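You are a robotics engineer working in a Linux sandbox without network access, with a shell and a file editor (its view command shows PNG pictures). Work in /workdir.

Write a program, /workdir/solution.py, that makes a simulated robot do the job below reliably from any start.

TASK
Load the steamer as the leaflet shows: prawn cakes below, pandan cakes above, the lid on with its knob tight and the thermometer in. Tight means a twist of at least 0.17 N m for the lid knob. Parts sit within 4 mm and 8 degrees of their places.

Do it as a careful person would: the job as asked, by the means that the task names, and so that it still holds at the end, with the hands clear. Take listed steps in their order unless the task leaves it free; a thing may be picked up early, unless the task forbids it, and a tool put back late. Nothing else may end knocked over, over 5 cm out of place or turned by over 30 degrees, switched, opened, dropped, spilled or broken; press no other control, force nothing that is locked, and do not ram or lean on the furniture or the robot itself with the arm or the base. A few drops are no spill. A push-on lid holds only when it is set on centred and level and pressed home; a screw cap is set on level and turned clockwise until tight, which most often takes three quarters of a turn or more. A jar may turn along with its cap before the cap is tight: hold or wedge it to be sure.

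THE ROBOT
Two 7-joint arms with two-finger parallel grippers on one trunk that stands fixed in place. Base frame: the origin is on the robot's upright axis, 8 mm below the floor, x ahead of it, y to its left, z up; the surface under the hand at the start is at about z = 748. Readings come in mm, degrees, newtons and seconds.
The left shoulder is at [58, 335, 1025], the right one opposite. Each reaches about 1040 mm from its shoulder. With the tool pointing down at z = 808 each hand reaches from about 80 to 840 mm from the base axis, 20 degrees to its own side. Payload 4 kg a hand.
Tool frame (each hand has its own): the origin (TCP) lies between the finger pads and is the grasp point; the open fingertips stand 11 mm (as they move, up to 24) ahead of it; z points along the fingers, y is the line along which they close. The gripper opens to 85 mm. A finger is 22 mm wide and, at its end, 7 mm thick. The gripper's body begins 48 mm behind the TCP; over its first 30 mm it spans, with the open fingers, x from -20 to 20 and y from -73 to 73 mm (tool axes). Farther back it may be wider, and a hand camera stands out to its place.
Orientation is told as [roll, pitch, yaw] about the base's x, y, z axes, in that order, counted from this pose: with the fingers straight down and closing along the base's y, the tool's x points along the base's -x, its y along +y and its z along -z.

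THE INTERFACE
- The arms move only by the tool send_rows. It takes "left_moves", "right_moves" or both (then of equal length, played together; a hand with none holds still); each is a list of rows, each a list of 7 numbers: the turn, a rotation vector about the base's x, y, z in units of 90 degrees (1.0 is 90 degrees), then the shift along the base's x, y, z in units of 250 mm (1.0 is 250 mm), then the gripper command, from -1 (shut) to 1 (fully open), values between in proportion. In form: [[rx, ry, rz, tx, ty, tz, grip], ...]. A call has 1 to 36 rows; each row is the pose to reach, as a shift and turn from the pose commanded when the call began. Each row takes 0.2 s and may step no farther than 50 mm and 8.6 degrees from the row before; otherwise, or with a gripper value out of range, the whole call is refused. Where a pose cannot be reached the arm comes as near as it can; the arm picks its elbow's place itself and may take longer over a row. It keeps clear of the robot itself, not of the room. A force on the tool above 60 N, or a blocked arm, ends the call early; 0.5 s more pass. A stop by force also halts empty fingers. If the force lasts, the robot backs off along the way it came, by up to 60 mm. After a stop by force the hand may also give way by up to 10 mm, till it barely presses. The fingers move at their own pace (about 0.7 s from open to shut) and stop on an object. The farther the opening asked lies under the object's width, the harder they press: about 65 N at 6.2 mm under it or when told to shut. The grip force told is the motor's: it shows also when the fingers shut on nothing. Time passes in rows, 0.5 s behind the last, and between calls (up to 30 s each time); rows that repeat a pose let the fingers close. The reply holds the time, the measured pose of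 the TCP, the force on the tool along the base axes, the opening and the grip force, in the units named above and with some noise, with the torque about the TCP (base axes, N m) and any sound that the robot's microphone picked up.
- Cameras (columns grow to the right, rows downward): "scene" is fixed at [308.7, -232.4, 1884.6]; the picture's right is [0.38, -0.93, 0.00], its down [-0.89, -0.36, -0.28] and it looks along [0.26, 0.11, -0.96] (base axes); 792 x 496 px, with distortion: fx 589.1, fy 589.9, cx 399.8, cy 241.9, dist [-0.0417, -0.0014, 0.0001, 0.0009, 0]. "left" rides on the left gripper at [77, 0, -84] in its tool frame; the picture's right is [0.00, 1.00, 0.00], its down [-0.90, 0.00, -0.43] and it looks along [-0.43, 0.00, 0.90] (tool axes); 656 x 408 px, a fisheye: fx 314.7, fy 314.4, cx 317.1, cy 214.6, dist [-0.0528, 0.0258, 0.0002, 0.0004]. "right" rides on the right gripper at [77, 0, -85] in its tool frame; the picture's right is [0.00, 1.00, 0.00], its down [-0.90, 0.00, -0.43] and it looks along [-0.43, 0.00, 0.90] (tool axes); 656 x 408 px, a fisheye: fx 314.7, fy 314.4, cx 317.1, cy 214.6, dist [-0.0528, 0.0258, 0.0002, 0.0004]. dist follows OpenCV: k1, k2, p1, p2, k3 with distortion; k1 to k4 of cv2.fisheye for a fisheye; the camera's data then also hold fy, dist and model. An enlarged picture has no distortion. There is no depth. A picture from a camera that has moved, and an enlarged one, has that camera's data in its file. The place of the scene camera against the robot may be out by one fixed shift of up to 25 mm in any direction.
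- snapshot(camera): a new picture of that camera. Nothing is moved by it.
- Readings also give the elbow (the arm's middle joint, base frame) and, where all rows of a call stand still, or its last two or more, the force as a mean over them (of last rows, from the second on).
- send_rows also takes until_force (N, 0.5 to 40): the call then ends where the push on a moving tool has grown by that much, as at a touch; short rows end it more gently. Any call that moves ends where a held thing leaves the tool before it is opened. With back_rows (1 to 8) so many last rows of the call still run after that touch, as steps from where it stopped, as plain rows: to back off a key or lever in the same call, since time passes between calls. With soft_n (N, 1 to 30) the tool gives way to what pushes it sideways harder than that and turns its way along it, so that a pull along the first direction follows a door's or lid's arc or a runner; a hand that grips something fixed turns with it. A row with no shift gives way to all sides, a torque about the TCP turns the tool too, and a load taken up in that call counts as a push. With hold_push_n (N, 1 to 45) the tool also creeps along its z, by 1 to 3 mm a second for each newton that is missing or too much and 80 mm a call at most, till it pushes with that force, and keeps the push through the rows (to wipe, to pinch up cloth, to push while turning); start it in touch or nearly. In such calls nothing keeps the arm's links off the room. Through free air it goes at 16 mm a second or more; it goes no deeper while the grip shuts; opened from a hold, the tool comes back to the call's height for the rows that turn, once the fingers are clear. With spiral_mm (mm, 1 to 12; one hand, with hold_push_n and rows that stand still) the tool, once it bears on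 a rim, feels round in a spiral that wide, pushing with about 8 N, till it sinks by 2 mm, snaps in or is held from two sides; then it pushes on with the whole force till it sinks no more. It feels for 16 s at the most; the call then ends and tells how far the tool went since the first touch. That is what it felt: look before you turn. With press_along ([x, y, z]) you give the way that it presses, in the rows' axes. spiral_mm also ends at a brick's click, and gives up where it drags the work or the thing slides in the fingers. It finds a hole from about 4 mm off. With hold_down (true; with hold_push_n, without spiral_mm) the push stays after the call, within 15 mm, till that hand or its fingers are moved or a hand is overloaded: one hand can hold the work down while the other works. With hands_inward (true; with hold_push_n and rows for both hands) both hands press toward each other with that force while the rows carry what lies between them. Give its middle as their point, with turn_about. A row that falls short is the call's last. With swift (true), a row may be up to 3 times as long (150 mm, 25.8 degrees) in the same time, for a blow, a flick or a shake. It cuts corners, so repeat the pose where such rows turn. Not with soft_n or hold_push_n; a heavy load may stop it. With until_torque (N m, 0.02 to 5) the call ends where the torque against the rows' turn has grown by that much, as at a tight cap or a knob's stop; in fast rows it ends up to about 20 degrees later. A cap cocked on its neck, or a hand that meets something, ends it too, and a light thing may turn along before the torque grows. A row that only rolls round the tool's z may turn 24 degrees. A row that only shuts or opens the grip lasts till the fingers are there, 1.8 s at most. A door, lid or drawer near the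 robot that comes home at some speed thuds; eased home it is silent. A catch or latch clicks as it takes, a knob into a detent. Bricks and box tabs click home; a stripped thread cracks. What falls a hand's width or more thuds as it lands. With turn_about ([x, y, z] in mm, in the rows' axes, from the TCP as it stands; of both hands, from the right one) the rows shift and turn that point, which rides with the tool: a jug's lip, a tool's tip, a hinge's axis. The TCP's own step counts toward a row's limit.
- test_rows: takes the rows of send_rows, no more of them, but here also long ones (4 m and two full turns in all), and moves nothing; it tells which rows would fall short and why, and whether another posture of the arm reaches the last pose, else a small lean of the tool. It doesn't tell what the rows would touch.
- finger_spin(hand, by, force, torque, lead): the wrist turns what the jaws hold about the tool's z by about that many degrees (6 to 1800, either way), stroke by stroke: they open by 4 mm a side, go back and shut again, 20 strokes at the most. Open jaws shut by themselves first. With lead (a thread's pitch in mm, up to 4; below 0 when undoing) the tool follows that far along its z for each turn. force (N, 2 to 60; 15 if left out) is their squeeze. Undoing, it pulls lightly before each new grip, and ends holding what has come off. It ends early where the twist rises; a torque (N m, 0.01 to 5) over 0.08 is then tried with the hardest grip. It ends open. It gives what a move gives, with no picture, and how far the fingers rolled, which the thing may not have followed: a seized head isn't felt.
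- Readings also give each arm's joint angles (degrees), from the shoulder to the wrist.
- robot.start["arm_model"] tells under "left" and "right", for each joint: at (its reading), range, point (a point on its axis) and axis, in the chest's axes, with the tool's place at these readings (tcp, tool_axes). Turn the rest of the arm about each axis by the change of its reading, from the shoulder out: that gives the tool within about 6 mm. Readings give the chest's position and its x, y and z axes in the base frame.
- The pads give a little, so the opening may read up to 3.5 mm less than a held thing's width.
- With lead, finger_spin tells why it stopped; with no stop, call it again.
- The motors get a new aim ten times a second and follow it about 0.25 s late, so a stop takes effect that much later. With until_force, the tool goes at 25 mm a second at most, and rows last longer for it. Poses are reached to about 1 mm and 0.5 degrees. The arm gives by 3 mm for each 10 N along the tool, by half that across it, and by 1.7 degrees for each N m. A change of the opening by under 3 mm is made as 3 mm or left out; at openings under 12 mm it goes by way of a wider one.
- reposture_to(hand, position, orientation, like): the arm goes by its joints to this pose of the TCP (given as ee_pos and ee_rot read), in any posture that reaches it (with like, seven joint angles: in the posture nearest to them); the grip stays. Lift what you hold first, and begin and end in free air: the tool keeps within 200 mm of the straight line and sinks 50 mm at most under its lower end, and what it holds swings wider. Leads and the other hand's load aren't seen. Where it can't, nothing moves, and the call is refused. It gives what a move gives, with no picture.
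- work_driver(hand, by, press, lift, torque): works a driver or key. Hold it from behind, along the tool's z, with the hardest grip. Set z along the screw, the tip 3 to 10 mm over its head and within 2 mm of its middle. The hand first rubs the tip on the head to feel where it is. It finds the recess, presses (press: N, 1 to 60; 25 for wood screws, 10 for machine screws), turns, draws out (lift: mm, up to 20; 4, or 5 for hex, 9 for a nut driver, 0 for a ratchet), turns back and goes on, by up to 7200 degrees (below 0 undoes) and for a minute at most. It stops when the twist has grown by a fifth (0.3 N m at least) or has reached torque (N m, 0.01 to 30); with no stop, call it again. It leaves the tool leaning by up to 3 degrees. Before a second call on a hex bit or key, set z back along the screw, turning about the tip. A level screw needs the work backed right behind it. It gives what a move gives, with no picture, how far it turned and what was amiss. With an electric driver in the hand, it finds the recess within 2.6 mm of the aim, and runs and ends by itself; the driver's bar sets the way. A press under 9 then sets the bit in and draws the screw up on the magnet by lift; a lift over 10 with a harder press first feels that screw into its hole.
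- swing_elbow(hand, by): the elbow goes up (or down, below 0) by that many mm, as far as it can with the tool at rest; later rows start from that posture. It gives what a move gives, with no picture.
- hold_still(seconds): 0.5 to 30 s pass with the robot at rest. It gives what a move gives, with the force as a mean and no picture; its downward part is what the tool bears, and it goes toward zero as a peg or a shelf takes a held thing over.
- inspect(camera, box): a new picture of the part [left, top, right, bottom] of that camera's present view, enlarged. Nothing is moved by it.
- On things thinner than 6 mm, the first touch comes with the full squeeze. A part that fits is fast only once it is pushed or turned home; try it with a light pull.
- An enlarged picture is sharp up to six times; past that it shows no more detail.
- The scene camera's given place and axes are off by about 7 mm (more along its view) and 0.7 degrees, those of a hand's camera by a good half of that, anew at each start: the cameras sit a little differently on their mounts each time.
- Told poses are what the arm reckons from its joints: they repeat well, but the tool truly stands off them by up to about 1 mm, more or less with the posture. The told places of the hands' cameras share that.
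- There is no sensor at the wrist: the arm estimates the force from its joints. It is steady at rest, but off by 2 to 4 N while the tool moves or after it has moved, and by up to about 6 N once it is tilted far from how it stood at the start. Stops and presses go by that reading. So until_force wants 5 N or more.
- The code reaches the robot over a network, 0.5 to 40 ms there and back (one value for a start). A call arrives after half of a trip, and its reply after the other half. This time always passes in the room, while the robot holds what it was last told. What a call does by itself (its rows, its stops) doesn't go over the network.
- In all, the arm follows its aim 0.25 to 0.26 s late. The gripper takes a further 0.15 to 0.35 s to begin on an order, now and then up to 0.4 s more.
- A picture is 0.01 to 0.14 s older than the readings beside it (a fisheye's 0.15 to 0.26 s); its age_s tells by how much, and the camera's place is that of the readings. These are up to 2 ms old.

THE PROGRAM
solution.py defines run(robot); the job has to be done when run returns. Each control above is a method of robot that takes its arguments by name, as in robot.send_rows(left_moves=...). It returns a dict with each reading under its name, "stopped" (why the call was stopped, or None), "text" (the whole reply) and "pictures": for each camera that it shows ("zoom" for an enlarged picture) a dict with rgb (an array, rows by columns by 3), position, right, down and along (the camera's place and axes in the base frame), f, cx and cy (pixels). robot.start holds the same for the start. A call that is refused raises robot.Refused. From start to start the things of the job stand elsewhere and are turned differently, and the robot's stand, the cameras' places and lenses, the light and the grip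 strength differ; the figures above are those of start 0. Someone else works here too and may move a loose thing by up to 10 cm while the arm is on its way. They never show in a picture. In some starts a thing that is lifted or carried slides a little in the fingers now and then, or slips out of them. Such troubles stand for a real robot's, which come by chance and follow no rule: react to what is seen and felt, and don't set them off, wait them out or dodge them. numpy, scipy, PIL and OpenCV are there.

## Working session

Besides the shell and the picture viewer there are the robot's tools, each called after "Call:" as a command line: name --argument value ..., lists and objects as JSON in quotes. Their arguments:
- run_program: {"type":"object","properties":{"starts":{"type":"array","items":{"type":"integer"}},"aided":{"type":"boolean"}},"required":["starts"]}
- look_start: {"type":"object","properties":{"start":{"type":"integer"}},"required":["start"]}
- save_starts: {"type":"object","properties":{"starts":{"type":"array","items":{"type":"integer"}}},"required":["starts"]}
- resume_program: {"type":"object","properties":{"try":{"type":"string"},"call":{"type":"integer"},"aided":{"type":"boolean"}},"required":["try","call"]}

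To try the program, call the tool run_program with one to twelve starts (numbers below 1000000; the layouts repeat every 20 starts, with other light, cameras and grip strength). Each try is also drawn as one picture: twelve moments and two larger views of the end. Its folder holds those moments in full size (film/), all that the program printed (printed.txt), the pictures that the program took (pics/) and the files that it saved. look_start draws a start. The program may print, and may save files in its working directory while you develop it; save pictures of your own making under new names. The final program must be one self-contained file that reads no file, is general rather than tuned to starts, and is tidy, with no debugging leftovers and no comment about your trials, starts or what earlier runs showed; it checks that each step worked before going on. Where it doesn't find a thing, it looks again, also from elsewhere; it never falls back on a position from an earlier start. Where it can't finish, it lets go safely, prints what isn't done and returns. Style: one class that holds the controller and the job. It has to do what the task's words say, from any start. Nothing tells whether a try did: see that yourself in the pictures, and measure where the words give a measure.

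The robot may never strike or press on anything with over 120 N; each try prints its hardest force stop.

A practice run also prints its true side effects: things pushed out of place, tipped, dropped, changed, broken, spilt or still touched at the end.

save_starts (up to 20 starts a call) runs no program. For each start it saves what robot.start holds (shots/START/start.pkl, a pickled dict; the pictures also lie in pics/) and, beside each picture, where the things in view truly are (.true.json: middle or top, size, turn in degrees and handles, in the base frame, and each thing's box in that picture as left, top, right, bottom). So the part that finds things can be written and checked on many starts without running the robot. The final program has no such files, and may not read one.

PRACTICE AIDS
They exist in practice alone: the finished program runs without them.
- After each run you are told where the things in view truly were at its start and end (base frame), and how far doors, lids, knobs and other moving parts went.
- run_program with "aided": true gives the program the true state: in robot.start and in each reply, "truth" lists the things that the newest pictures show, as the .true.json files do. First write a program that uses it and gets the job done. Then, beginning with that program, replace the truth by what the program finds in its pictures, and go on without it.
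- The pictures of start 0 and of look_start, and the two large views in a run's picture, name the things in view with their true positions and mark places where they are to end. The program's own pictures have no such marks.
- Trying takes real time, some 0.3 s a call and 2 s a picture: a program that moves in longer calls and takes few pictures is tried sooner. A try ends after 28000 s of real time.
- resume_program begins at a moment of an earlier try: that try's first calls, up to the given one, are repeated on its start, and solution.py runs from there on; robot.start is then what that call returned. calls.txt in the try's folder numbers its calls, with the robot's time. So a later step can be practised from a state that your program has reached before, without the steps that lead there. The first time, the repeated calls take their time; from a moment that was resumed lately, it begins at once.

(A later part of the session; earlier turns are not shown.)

View /workdir/runs/047_start329/film.png

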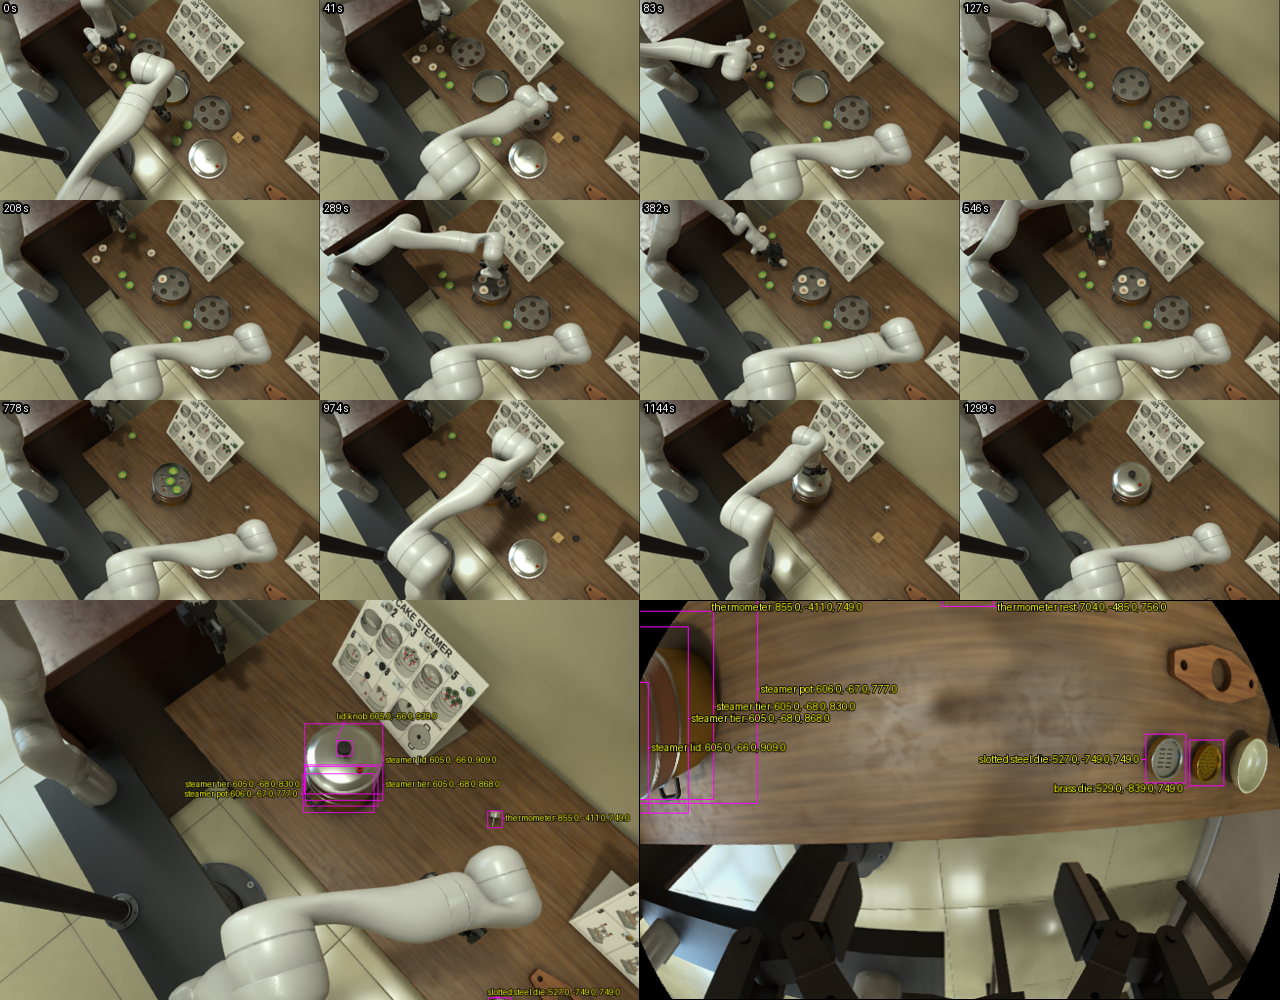

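```bash
cd /workdir && wc -l dev/p1.py dev/p2.py dev/p3.py dev/h.py && cat dev/p1.py
```

```text
  364 dev/p1.py
  236 dev/p2.py
  793 dev/p3.py
   74 dev/h.py
 1467 total
"""Loads the rice cake steamer: two tiers of cakes, the lid, its knob and the thermometer.

Lengths are in mm, angles in degrees, forces in N. A pose is a pair (position, axes).
Parts are found by fitting their outlines to the edges in the hand cameras' pictures.
"""
from collections import namedtuple
from contextlib import suppress
from functools import partial
from itertools import count, product, takewhile

import cv2
import numpy as np
from scipy.ndimage import maximum_filter1d, uniform_filter1d
from scipy.optimize import least_squares, linear_sum_assignment
from scipy.spatial.distance import cdist
from scipy.spatial.transform import Rotation

X, Y, Z = UPRIGHT = np.eye(3)


# ---------------------------------------------------------------- geometry

def norm(v):
    return np.linalg.norm(v, axis=-1)


def unit(v):
    return v / (norm(v)[..., None] + 1e-12)


def flat(v):
    return v * np.array([1.0, 1.0, 0.0])


def turn(vector):
    return Rotation.from_rotvec(np.array(vector, float), degrees=True).as_matrix()


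def turn_of(axes):
    return Rotation.from_matrix(axes).as_rotvec(degrees=True)


def angle(a, b):
    return np.degrees(np.arccos(np.clip(unit(a) @ unit(b), -1, 1)))


def swing(a, b):
    """The rotation vector that takes direction a to direction b."""
    return unit(np.cross(a, b)) * angle(a, b)


def toward(degrees):
    a = np.radians(degrees)
    return np.stack([np.cos(a), np.sin(a), 0 * a], -1)


def bearing(v):
    return np.degrees(np.arctan2(v[1], v[0]))


def wrap(degrees, period=360):
    return (degrees + period / 2) % period - period / 2


# ---------------------------------------------------------------- the parts

# An upright part's frame stands at the middle of its foot; one that may lie any way has it in its widest piece.
# period: the turn after which it looks the same. edges: rows of a point and its tangent.
# grain: the pixel size at which to search for them. contour: gives the edges that depend on the eye's place.
# bulk: cylinders (x, y, top, radius) for the hands to keep clear of. rests: the heights and tilts at which it may lie.
Shape = namedtuple("Shape", "radius height period edges grain bulk grip contour rests", defaults=[None, None, ()])
# Where the fingertips take a part (height, distance from its axis), and the openings to come, hold and let go with.
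Grip = namedtuple("Grip", "height out wide firm loose")
Found = namedtuple("Found", "shape at axes score")


def ring(radius, z, points, middle=0 * Z):
    a = np.arange(points) * 360 / points
    return np.hstack([middle + radius * toward(a) + Z * z, toward(a + 90)])


def line(a, b, points):
    return np.hstack([np.linspace(a, b, points), np.tile(unit(np.subtract(b, a)), (points, 1))])


def belly(eye, radius, z, bend, points):
    """The outline of a rounded underside: a tube of radius bend that runs round a ring."""
    rows = ring(radius, z, points)
    out, away = unit(flat(rows[:, :3])), eye - rows[:, :3]
    sight = (away * out).sum(1) + 1j * away[:, 2]
    slope = np.angle(sight) - np.sign(sight.imag) * np.arccos(np.minimum(bend / abs(sight), 1))
    rows[:, :3] += bend * (out * np.cos(slope)[:, None] + Z * np.sin(slope)[:, None])
    return rows[slope < -0.1 * (eye[2] > z)]


def cup_contour(eye):
    cake = ring(21.1, 20, 24)
    at_rim = cake[:, :3] + (eye - cake[:, :3]) * 6 / (eye[2] - 20)
    return np.vstack([belly(eye, 12.4, 14.2, 11.1, 60), cake[norm(flat(at_rim)) < 20.5]])


def gauge_contour(eye):
    dial, stem, side = (17, -5, 6), (2, 6, 33), unit(np.cross(Z, eye))
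    face = [ring(1.3, -7, 12), ring(14.75, -6, 48), ring(16, -6, 36)] if angle(eye, -Z) < 70 else []
    flanks = [line(s * r * side + Z * low, s * r * side + Z * high, (high - low) // 2)
              for r, low, high in (dial, stem) for s in (1, -1)]
    rows = unhidden(eye, [(17, -5), (17, 6), (2, 6), (2, 33)], np.vstack([ring(17, -5, 36), ring(17, 6, 36), *face, *flanks]))
    return rows[abs(rows[:, 3:] @ unit(eye)) < 0.96]


def unhidden(eye, profile, rows):
    """The edges that are not behind a round part with this profile of corners (radius, z)."""
    radii, heights = np.transpose(profile)
    way = rows[:, None, :3] + unit(eye - rows[:, None, :3]) * np.geomspace(1, 50, 16)[:, None]
    return rows[(norm(way[..., :2]) > np.interp(way[..., 2], heights, radii, 0, 0) - 0.1).all(1)]


def turned_contour(eye, profile, marks):
    """The outline of a round part from any side and the rings that mark it, in even steps as they are seen."""
    radii, heights = np.transpose(profile)
    at_eye = radii[1:] + np.diff(radii) / np.diff(heights) * (eye[2] - heights[1:])
    facing = np.degrees(np.arccos(np.clip(at_eye / (norm(eye[:2]) + 1e-9), -1, 1)))
    rows = [ring(r, z, int(6 * r)) for r, z in marks]
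    for (r, z), below, above in zip(profile[1:], facing, facing[1:]):
        corner = ring(r, z, int(6 * r))
        around = angle(flat(corner[:, :3]), flat(eye))
        rows.append(corner[(around < below) != (around < above)])
    for k, side in product(np.flatnonzero(facing % 180), (1, -1)):
        a, b = (r * toward(bearing(eye) + side * facing[k]) + Z * z for r, z in profile[k:k + 2])
        rows.append(line(a, b, int(norm(b - a))))
    rows = np.vstack(rows)
    lengths = np.cumsum(norm(np.cross(rows[:, 3:], unit(eye))))
    return unhidden(eye, profile, rows[np.diff(lengths // 2.5, prepend=0) > 0])


def fallen(shape, profile, marks, tilts):
    """A round part that may lie at any of these tilts."""
    rests = [((np.array(profile) @ toward(tilt - 90)[:2]).max(), tilt) for tilt in tilts]
    contour = partial(turned_contour, profile=profile, marks=[profile[0], profile[-1], *marks])
    return Shape(shape.radius, profile[0][1], 12, np.zeros((0, 6)), 0.65, [(0, 0, 0, shape.radius)], shape.grip, contour, rests)


HOLES = 53 * toward(54 + 72 * np.arange(5))
VENTS = [r * toward(a + 72 * k) for k in range(5)
         for r, a in ((20, 0), (20, 36), (40, 18), (52, 18), (64, 18), (76, 13.42), (76, 22.58))]
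HANDLE = np.vstack([line([-14, y, 53], [14, y, 53], 8) for y in (116.3, 125.3)]
                   + [line([s * x, 103, 53], [s * (x - 1.1), 113, 53], 8) for x in (20.7, 29.7) for s in (1, -1)])
BOARD = np.array([[0, 210, 0], [0, -210, 0], [134, -210, 265], [134, 210, 265]], float)
GROMMET = np.array([56.0, 0, 35])
LEVELS = np.array([0, 68, 106, 144])
NESTING, PLATE, CUP_SEAT, KNOB_SEAT = 8, 12.5, 7.5, 44.5
THREAD_TURNS, THREAD_PITCH = 4, 1.0

POT = Shape(97, 76, 180, np.vstack([ring(92.9, 76, 50), ring(95.1, 76, 50), HANDLE, HANDLE * [1, -1, 1, 1, -1, 1]]), 0.8,
            [(0, 0, 76, 97), (0, 100, 58, 30), (0, -100, 58, 30)])
TIER = Shape(97, 46, 72, np.vstack([ring(92.9, 46, 50), ring(95.1, 46, 50)] + [ring(17, PLATE, 24, hole) for hole in HOLES]
                                   + [ring(1.8, PLATE, 4, vent) for vent in VENTS]), 0.8,
             [(0, 0, 46, 97)] + [(*point, 1) for point in ring(94, 46, 60)[:, :3]], Grip(24, 94, 25, 0, 20))
CUP = Shape(24, 26, 12, np.vstack([ring(23.35, 26, 60), ring(21.75, 26, 48)]), 0.3,
            [(0, 0, 26, 24)], Grip(14.5, 0, 62, 45, 54), cup_contour)
LID = Shape(96, 52, 360, np.vstack([ring(95.6, 9, 50), ring(89.4, 9, 50), ring(9.9, 40, 24), ring(7.9, 0, 24, GROMMET)]), 0.8,
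            [(0, 0, 10, 96), (0, 0, 22, 80), (0, 0, 52, 10), (*GROMMET, 8)], Grip(25.5, 0, 45, 0, 40))
KNOBBED_LID = LID._replace(edges=np.vstack([LID.edges[LID.edges[:, 2] < 40], ring(15.9, 66, 36)]), bulk=LID.bulk + [(0, 0, 69, 18)])
KNOB = Shape(18, 24, 12, ring(15.9, 24, 60), 0.3, [(0, 0, 24, 18)], Grip(9, 0, 50, 30, 48),
             partial(belly, radius=16.8, z=12.2, bend=0, points=28))
GAUGE = Shape(17, 36, 12, np.zeros((0, 6)), 0.7, [(0, 0, 0, 17)], Grip(0, 0, 46, 28, 42), gauge_contour,
              [(6, 0), (40, 180), (16.2, 90), (17.3, 118)])
FALLEN_CUP = fallen(CUP, [(15.5, -20), (15.5, -14.1), (19.6, -14), (22.9, -10.6), (23.6, -4.4), (23.6, 6)],
                    [(13.4, -20), (22, 6)], np.linspace(0, 180, 14))
FALLEN_KNOB = fallen(KNOB, [(11, -18), (11, -11), (17, -6), (17, 4), (16, 6)], [], range(60, 181, 15))
LEAFLET = Shape(210, 265, 360, np.vstack([line(BOARD[k - 1], BOARD[k], 30) for k in range(4)]), 3,
                [(x, y, min(2 * x, 265), 14) for x in range(10, 200, 20) for y in range(-200, 201, 20)])

SLIDE, SLIDE_TURN, SHIFT, SHIFT_TILT, FREE = [0, 1], [0, 1, 5], [0, 1, 2], [0, 1, 2, 3, 4], [0, 1, 2, 3, 4, 5]


# ---------------------------------------------------------------- pictures

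def fisheye_stretch(pic, off_axis):
    return 1 + sum(k * off_axis ** (2 * i + 2) for i, k in enumerate(pic["dist"]))


def project(pic, points):
    """Pixels of points, as complex numbers: column + i row."""
    d = points - pic["position"]
    side, depth = d @ pic["right"] + 1j * (d @ pic["down"]), d @ pic["along"]
    if pic.get("model") == "fisheye":
        off_axis = np.arctan2(abs(side), depth)
        side = side / (abs(side) + 1e-9) * off_axis * fisheye_stretch(pic, off_axis)
    else:
        side = side / np.maximum(depth, 1)
    return pic["cx"] + pic["f"] * side.real + 1j * (pic["cy"] + pic.get("fy", pic["f"]) * side.imag)


def ray(pic, pixel):
    side = (pixel.real - pic["cx"]) / pic["f"] + 1j * (pixel.imag - pic["cy"]) / pic.get("fy", pic["f"])
    if pic.get("model") == "fisheye":
        off_axis = abs(side)
        for _ in range(6):
            off_axis = abs(side) / fisheye_stretch(pic, off_axis)
        side *= np.tan(off_axis) / (abs(side) + 1e-9)
    return unit(pic["along"] + side.real * pic["right"] + side.imag * pic["down"])


def sample(image, pixels):
    pixels = np.atleast_2d(pixels)
    return cv2.remap(image, np.float32(pixels.real), np.float32(pixels.imag), cv2.INTER_LINEAR)


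def in_sight(pic, points):
    """Whether points lie in the picture and are not behind the fingers of the hand that took it."""
    pixels = project(pic, points)
    rows, columns = pic["rgb"].shape[:2]
    seen = (abs(pixels.real - columns / 2) < columns / 2 - 4) & (abs(pixels.imag - rows / 2) < rows / 2 - 4)
    seen &= unit(points - pic["position"]) @ pic["along"] > 0.53
    tcp, axes, opening = pic["hand"]
    eye, local = (pic["position"] - tcp) @ axes, (points - tcp) @ axes
    for x in (11, 0, -11):
        share = (eye[0] - x) / np.maximum(eye[0] - local[..., 0], 1)
        y, z = (eye[k] + share * (local[..., k] - eye[k]) for k in (1, 2))
        finger = (abs(abs(y) - opening / 2 - 7) < 8.5) & (z < fingertip(opening) + 2)
        seen &= (share > 1) | ~(finger | (z < -8) & (abs(y) > opening / 2 + z + 8))
    return seen


def fingertip(opening):
    return np.interp(opening, [0, 34, 48, 70, 85], [24, 22.5, 20.5, 16, 11])


def edge_field(rgb):
    """Squared step in log brightness at each pixel, with twice the direction across the edge as its phase."""
    light = cv2.GaussianBlur(np.log(np.float32(rgb) + 12), (0, 0), 0.9)
    slope = cv2.Sobel(light, -1, 1, 0) + 1j * cv2.Sobel(light, -1, 0, 1)
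    return (slope * slope).mean(2) / 6


def edges_at(pic, shrink):
    if shrink not in pic:
        pic[shrink] = edge_field(cv2.resize(pic["rgb"], None, fx=1 / shrink, fy=1 / shrink, interpolation=cv2.INTER_AREA))
    return pic[shrink]


def shrink_for(pic, at, grain):
    """By how much to shrink the picture for pixels of about that many mm."""
    return max(1, round(grain * pic["f"] / norm(at - pic["position"])))


def outline(pic, shape, at, axes):
    """The visible edge points of a part, their pixels, and the directions across the edges."""
    rows = np.vstack([shape.edges, shape.contour((pic["position"] - at) @ axes)]) if shape.contour else shape.edges
    points, tangents = at + rows[:, :3] @ axes.T, rows[:, 3:] @ axes.T
    seen = in_sight(pic, points)
    pixels = project(pic, points[seen])
    along = project(pic, points[seen] + 0.1 * tangents[seen]) - pixels
    return points[seen], pixels, 1j * along / (abs(along) + 1e-12), len(points)


def shares(across, total):
    """How much each visible outline point counts: all directions alike, so that wood grain matches nothing."""
    weights = 1.01 - (across ** 2 * np.conj(across ** 2).mean()).real
    return weights / weights.sum() * min(1, 2 * len(across) / total)


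def search(pic, shape, poses, span, plane=Z):
    """For each pose, the place within span of it, in the given plane, where the outline matches best."""
    shrink = shrink_for(pic, poses[0][0], shape.grain)
    reach = int(span * pic["f"] / norm(poses[0][0] - pic["position"]) / shrink) + 1
    field = edges_at(pic, shrink)
    field = np.pad(field / (abs(field) + 0.015), reach + 1)
    windows = np.lib.stride_tricks.sliding_window_view(field, (2 * reach + 1,) * 2)
    results = []
    for at, axes in poses:
        points, pixels, across, total = outline(pic, shape, at, axes)
        if len(points) > 8:
            small = (pixels + 0.5 + 0.5j) / shrink
            patches = windows[small.imag.astype(int) + 1, small.real.astype(int) + 1]
            votes = np.tensordot(np.conj(across) ** 2 * shares(across, total), patches, 1).real
            row, column = np.unravel_index(votes.argmax(), votes.shape)
            middle = points.mean(0)
            sight = ray(pic, project(pic, middle) + shrink * (column - reach + 1j * (row - reach)))
            moved = pic["position"] + sight * ((middle - pic["position"]) @ plane) / (sight @ plane)
            results.append(Found(shape, at + moved - middle, axes, votes.max()))
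    return sorted(results, key=lambda f: -f.score)


def edges_across(pic, pixels, across, shrink):
    """The edge field at these pixels, turned so that an edge of the expected direction is real and positive."""
    field, spots = edges_at(pic, shrink), (pixels + 0.5 + 0.5j) / shrink - 0.5 - 0.5j
    return (sample(field.real, spots) + 1j * sample(field.imag, spots)) * np.conj(across) ** 2


def nearest_edges(pic, pixels, across, shrink):
    """How far across each outline point the likeliest edge lies, in pixels, and how clear it is (0 to 1)."""
    steps = np.arange(-4, 4.1, 0.5)
    values = edges_across(pic, pixels[:, None] + across[:, None] * steps, across[:, None], shrink)
    strength = np.sqrt(np.maximum(2 * values.real - abs(values), 0))
    before, here, after = strength[:, :-4], strength[:, 2:-2], strength[:, 4:]
    peak = (here >= strength[:, 1:-3]) & (here >= strength[:, 3:-1])
    clear = peak * here / (here + 0.06)
    best = (clear * np.exp(-steps[2:-2] ** 2 / 12)).argmax(1)
    before, here, after, clear = (v[np.arange(len(best)), best] for v in (before, here, after, clear))
    between = np.clip((after - before) / (4 * here - 2 * before - 2 * after + 1e-6), -0.5, 0.5)
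    return shrink * (steps[2:-2][best] + between), clear


def agreement(pic, shape, at, axes):
    """How well a part's outline agrees with the picture's edges: near 1 when it is there, near 0 when not."""
    _, pixels, across, total = outline(pic, shape, at, axes)
    if len(pixels) < 8:
        return 0
    values = edges_across(pic, pixels, across, shrink_for(pic, at, shape.grain / 2))[0]
    return (values.real / (abs(values) + 0.005)) @ shares(across, total)


def refine(pics, shape, at, axes, free, frame=UPRIGHT):
    """Moves a part's outline onto the edges; free lists which of the frame's three shifts and three turns may change."""
    for grain in shape.grain / np.repeat([1, 2, 4], 4):
        matrix, pull = 0.02 * np.eye(len(free)), np.zeros(len(free))
        for pic in pics:
            points, pixels, across, _ = outline(pic, shape, at, axes)
            if len(points) < 8:
                continue
            shrink, size = shrink_for(pic, at, grain), norm(at - pic["position"]) / pic["f"]
            gap, clear = nearest_edges(pic, pixels, across, shrink)
            nudges = [frame[:, k] if k < 3 else np.radians(np.cross(frame[:, k - 3], points - at)) for k in free]
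            slopes = size * np.array([((project(pic, points + n) - pixels) / across).real for n in nudges])
            weighted = slopes * clear / (1 + (gap / shrink / 1.5) ** 4)
            matrix, pull = matrix + weighted @ slopes.T, pull + weighted @ gap * size
        step = np.zeros(6)
        step[free] = np.linalg.solve(matrix, pull)
        at, axes = at + frame @ step[:3], turn(frame @ step[3:]) @ axes
    return Found(shape, at, axes, np.mean([agreement(pic, shape, at, axes) for pic in pics]))


def fit(pic, shape, poses, span, free, frame=UPRIGHT, tries=1):
    """The best fit of a part near any of these poses."""
    fits = [refine([pic], shape, f.at, f.axes, free, frame) for f in search(pic, shape, poses, span, frame[:, 2])[:tries]]
    return max(fits, key=lambda f: f.score, default=Found(shape, *poses[0], 0))


def plan_view(pic, z, grain):
    """The picture laid onto the level z, the point under each of its pixels, and which of them are seen."""
    steps = np.arange(-1.3, 1.3, grain / (pic["position"][2] - z)) * (pic["position"][2] - z)
    points = flat(pic["position"]) + Z * z + X * steps[None, :, None] + Y * steps[:, None, None]
    return sample(pic["rgb"], project(pic, points)), points, in_sight(pic, points)


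def peaks(votes, points, apart, least):
    top = (votes == cv2.dilate(votes, np.ones((int(apart),) * 2))) & (votes > least)
    return points[top][np.argsort(-votes[top])]


def circles(pic, radius, z, least):
    """Middles of level circles of that radius at that height, the clearest first."""
    grain = 1.2 if radius < 50 else 2.5
    view, points, seen = plan_view(pic, z, grain)
    field = edge_field(view) * seen
    field /= abs(field) + 0.03
    steps = np.arange(-int(radius / grain) - 3, int(radius / grain) + 4)
    spokes = steps[None, :] + 1j * steps[:, None]
    mask = np.exp(-(abs(spokes) - radius / grain) ** 2 + 2j * np.angle(spokes))
    mask /= abs(mask).sum()
    votes = cv2.filter2D(field.real, -1, mask.real) + cv2.filter2D(field.imag, -1, mask.imag)
    return peaks(votes, points, radius / grain, least)
```

```bash
cd /workdir && cat dev/p2.py
```

```text
# ---------------------------------------------------------------- finding the parts

def colour(pic, points):
    return np.log(sample(pic["rgb"], project(pic, points))[0] + 8.0)


def ring_colours(pic, part, *rings):
    return colour(pic, part.at + np.vstack([ring(r, z, 24) for r, z in rings])[:, :3] @ part.axes.T)


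def flavour_of(pic, cup):
    """Both kinds have a topping that is redder than the cake; a pandan cake is green."""
    cake = ring_colours(pic, cup, (15, 20.5), (18, 22))
    topping = ring_colours(pic, cup, (4, 23), (7, 23), (8.5, 23)).mean(0) - np.median(cake, 0)
    if topping @ [1, -1, 0] > 0.08:
        return "pandan" if np.percentile(cake @ [-1, 2, -1], 80) - topping @ [0, 1, -1] > 0.27 else "prawn"


def lying(at, rests):
    return [(at + Z * z, turn(Z * a) @ turn(Y * tilt))
            for z, tilt in rests for a in np.arange(0, 360, 8 / max(toward(tilt)[1], 0.02))]


def looks_right(pic, part):
    """A cup that is open toward the camera shows its topping, and the knob is darker than what is around it."""
    if part.shape is FALLEN_CUP:
        turned_away = angle(part.axes[:, 2], pic["position"] - part.at) > 70
        return turned_away or bool(flavour_of(pic, part._replace(at=foot_of(part))))
    middle = part._replace(at=part.at + Z * 24 * (part.shape is KNOB), axes=UPRIGHT)
    top, around = (ring_colours(pic, middle, rim)[:, 0] for rim in ((12, 0), (35, -24)))
    return np.percentile(top, 25) < np.median(around)


def foot_of(fallen):
    return fallen.at + fallen.shape.height * fallen.axes[:, 2]


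def locate(pic, shape, at, span, free):
    """A part that rests near this place, however it is turned."""
    if shape is GAUGE:
        return fit(pic, shape, lying(at, shape.rests), span, SLIDE_TURN, tries=6)
    if shape.radius < 50:
        fits = [fit(pic, shape, lying(at, [rest]), span, free, tries=2) for rest in shape.rests]
        fits = fits or [fit(pic, shape, [(at, UPRIGHT)], span, SLIDE)]
        return max((f._replace(score=f.score * looks_right(pic, f)) for f in fits), key=lambda f: f.score)
    heights = range(-24, 25, 3) if free is FREE else [0]
    if shape is LID or shape is KNOBBED_LID:
        lid = fit(pic, shape, [(at + Z * z, UPRIGHT) for z in heights], span, free[:-1], tries=3)
        red = uniform_filter1d(colour(pic, lid.at + ring(56, 34, 360)[:, :3]) @ [1, -1, 0], 15, mode="wrap")
        lid = refine([pic], shape, lid.at, turn(Z * red.argmax()), free)
        return lid._replace(score=lid.score * (red.max() - np.median(red) > 0.3))
    turns = range(0, shape.period, 1 if shape is POT else 3)
    return fit(pic, shape, [(at + Z * z, turn(Z * a)) for z in heights for a in turns], span, free, tries=6)


def triangulate(pics, part):
    """A part that was found in the first picture, fitted to all of them."""
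    sight = unit(part.at - pics[0]["position"])
    return max((refine(pics, part.shape, part.at + d * sight, part.axes, FREE) for d in range(-8, 9, 4)), key=lambda f: f.score)


def in_fingers(pic, part):
    """A held part as the picture shows it. It counts as slid only where that fits clearly better."""
    tcp, axes, _ = pic["hand"]
    pads, fits = tcp + 14 * axes[:, 2], []
    twists, free = (range(-4, 5, 2), FREE) if part.shape is TIER else ([0], SHIFT_TILT if part.shape is LID else SHIFT + [4])
    for tilts, slides, span in (([0], (0, -1.5, 1.5), 2.5), (range(-15, 16, 3), range(-6, 10, 3), 8)):
        pivots = turn([tilt * axes[:, 1] + twist * axes[:, 2] for tilt, twist in product(tilts, twists)])
        poses = [(pads + pivot @ (part.at - pads) + slide * axes[:, 2], pivot @ part.axes) for pivot, slide in product(pivots, slides)]
        fits.append(fit(pic, part.shape, poses, span, free, axes, tries=6))
    return max(fits, key=lambda f: f.score - 0.008 * (angle(f.axes[:, 2], part.axes[:, 2]) + norm(f.at - part.at)))


def seated(pic, place):
    """Whether a cup stands level at this place."""
    tilts = [UPRIGHT] + [turn(tilt * toward(a)) for tilt in range(5, 41, 5) for a in np.arange(0, 360, 300 / tilt)]
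    poses = [(place + Z * (17 + z) - 17 * axes[:, 2], axes) for axes in tilts for z in (0, 3)]
    fits = [fit(pic, CUP, some, 9, SHIFT_TILT, tries=8) for some in (poses[:1], poses)]
    cup = max(fits, key=lambda f: f.score - 0.004 * angle(f.axes[:, 2], Z))
    return cup.score > 0.4 and norm(flat(cup.at - place)) < 4 and angle(cup.axes[:, 2], Z) < 5 and bool(flavour_of(pic, cup))


def clutter_in(pic, z):
    """Points at which the picture shows something on the table, and the middles of small things."""
    view, points, seen = plan_view(pic, z + 15, 1.5)
    field = edge_field(view) * cv2.erode(np.uint8(seen), np.ones((7, 7)))
    strong = cv2.blur(np.float32(abs(field) > 0.06), (4, 4))[::4, ::4] > 0.2
    field /= abs(field) + 0.06
    total, real, imaginary = (cv2.GaussianBlur(v, (0, 0), 9) for v in (abs(field), field.real, field.imag))
    return points[::4, ::4][strong], peaks(total - np.hypot(real, imaginary), points, 35, 0.07)


def candidates(pic, shape, z):
    """Places on the table at which the picture may show this part."""
    if shape is GAUGE:
        return clutter_in(pic, z)[1] - Z * 15
    if shape.rests:
        return circles(pic, shape.radius - 0.7, z + 14, 0.25) - Z * 14
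    radius, _, rim = shape.edges[0, :3]
    return circles(pic, radius + 0.7, z + rim, 0.3)[:4 if radius > 50 else 40] - Z * rim


def leaflets_in(pics, pot):
    """The leaflets that stand at the back of the table."""
    fits = []
    for pic in pics:
        poses = [(np.array([pot[0] + x, pic["position"][1] + y, pot[2]]), turn(Z * a))
                 for x, y, a in product((180, 270), range(-420, 421, 70), range(-8, 9, 2))]
        fits += [refine(pics, LEAFLET, f.at, f.axes, SLIDE_TURN) for f in search(pic, LEAFLET, poses, 70)[:6]]
    kept = []
    for found in sorted(fits, key=lambda f: -f.score):
        if found.score * len(pics) > 0.8 and all(norm(found.at - other.at) > 600 for other in kept):
            kept.append(found)
    return kept


def camera_at(pic, at, axes):
    return {**pic, "position": at, "right": axes[:, 0], "down": axes[:, 1], "along": axes[:, 2]}


def remounted(pic, error):
    """The picture with its camera shifted and turned in its own axes."""
    axes = np.column_stack([pic["right"], pic["down"], pic["along"]])
    return camera_at(pic, pic["position"] + axes @ error[:3], axes @ turn(error[3:6]))


def mount_errors(series):
    """From each camera's views of a tier: how the cameras sit, the table's height, and the misfit that is left."""
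    def holes(at, axes):
        return at + (HOLES + Z * PLATE) @ axes.T

    def misfit(x):
        errors = []
        for views, own in zip(series, x[1:].reshape(-1, 9)):
            true = holes([own[6], own[7], x[0]], turn(Z * own[8]))
            errors.append(own[:6] * np.repeat([0.3 / 4, 0.3 / 0.4], 3))
            for pic, tier in views:
                gaps = project(remounted(pic, own), true) - project(pic, holes(tier.at, tier.axes))
                errors.append(np.r_[gaps.real, gaps.imag] * norm(tier.at - pic["position"]) / pic["f"])
        return np.concatenate(errors)

    tiers = [views[0][1] for views in series]
    guess = [[0] * 6 + [*tier.at[:2], bearing(tier.axes[:, 0])] for tier in tiers]
    best = least_squares(misfit, np.r_[tiers[0].at[2], np.ravel(guess)])
    return best.x[1:].reshape(-1, 9)[:, :6], best.x[0], best.fun.std()


# ---------------------------------------------------------------- the arms

SIDE = {"left": 1, "right": -1}
OTHER = {"left": "right", "right": "left"}
SHOULDER = {hand: np.array([58.0, 335 * side, 1025]) for hand, side in SIDE.items()}
EYE, EYE_AXES = np.array([77.0, 0, -84]), turn(Y * -25.5) @ turn(Z * 90)
ASLANT = (-5, 50)                                 # leans of the hand at which the camera looks down at a slant
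HOME_JOINTS = [0, 20, 0, 85, 0, 75, 0]
# Spots to look down on (x, and y from the pot toward the hand's side), with the camera's heading toward that side.
VANTAGES = {"left": [(650, 260, 0), (440, 290, 80), (400, 100, 0)],
            "right": [(660, 240, 0), (720, 480, 0), (440, 470, 80), (400, 220, 0)]}


def tool(heading, lean=0.0):
    """Tool axes with the camera on the heading's side and the wrist leaning away from that side."""
    return turn(Z * heading) @ turn(Y * -lean) @ np.diag([1.0, -1.0, -1.0])


def coordinates(at, axes, near):
    """A tool pose as position, swing from straight down, and the heading that is nearest to the given one."""
    lean = swing(-Z, axes[:, 2])
    return np.r_[at, lean, near + wrap(bearing(turn(-lean) @ axes[:, 0]) - near)]


def pose_at(stop):
    return stop[:3].copy(), turn(stop[3:6]) @ tool(stop[6])


def steps(a, b, shift, twist):
    change = b - a
    rows = max(norm(change[:3]) / shift, (norm(change[3:6]) + abs(change[6])) / twist, 1)
    return list(np.linspace(a, b, int(np.ceil(rows)) + 1)[1:])


def wrist_of(hand, at, axes):
    return at - 310 * axes[:, 2] - SHOULDER[hand]


def overreach(hand, at, axes):
    """The level shift by which a pose lies beyond the arm's reach."""
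    wrist = wrist_of(hand, at, axes)
    return unit(flat(wrist)) * max(0, norm(flat(wrist)) - np.sqrt(720 ** 2 - wrist[2] ** 2))


def excess(value, limit, scale):
    return (max(value - limit, 0) / scale) ** 2


def strain(hand, at, axes):
    """How awkward a pose is for the arm with its elbow up; about 100 at the end of its reach or of a joint."""
    wrist = wrist_of(hand, at, axes)
    reach = norm(wrist)
    fold = np.degrees(np.arccos(min(reach / 820, 1)))
    forearm = turn(unit(np.cross(Z, wrist)) * fold) @ unit(wrist)
    bend, roll = angle(forearm, axes[:, 2]), abs(bearing(forearm @ axes))
    twist = angle(np.cross(Z, wrist), np.cross(forearm, axes[:, 2]))
    return (excess(reach, 690, 3) + excess(300, reach, 5) + excess(fold + 8, angle(Z, wrist), 2.5)
            + excess(bend, 102, 1.5) + excess(25, bend, 2.5) + excess(twist, 80, 6)
            + excess(roll, 0, 60) + excess(roll, 125, 4))


def hand_points(opening):
    """Points on the hand in tool axes, each with the room that it needs; those on the fingers need none."""
    tip, half = fingertip(opening), opening / 2
    rows = [(x, half + y, tip - z, 0) for x in (-11, 0, 11) for y, z in ((0, 0), (7, 0), (14, 8))]
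    rows += [(x, y, z, 4) for x in (-16, 16) for y, z in ((half + 24, tip - 45), (66, -55), (66, -100))]
    rows += [(97, 15, -91, 6), (70, 15, -75, 6), (-55, 25, -90, 6), (85, 50, -145, 10), (105, 45, -200, 10)]
    rows += [(x, -y, z, room) for x, y, z, room in rows]
    line_of_sight = [(25, 0, -18, 1), (48, 0, -47, 1)]
    return np.array(rows + line_of_sight + [(0, 0, -150, 50), (0, 0, -230, 58), (0, 0, -310, 70)])


def gaps_to(points, cylinders):
    return np.maximum(cdist(points[:, :2], cylinders[:, :2]) - cylinders[:, 3], points[:, 2:3] - cylinders[:, 2])


def grip_pose(shape, at, heading, lean=0, side=1):
    """The tool pose that holds an upright part at this place."""
    axes = tool(heading, lean)
    pads = at + side * shape.grip.out * axes[:, 1] + Z * (shape.grip.height + 8 + 9 * abs(axes[2, 0]))
    return pads - (fingertip(shape.grip.loose - 10) - 8) * axes[:, 2], axes


def fork_pose(lid, yaw):
    """The tool pose that has the lid's grommet between the fingertips, with the hand leaning away from the knob."""
    axes = tool(yaw, -55)
    return lid + turn(Z * yaw) @ (GROMMET - [1.5, 0, 10]) - axes @ [11, 0, fingertip(18)], axes
```

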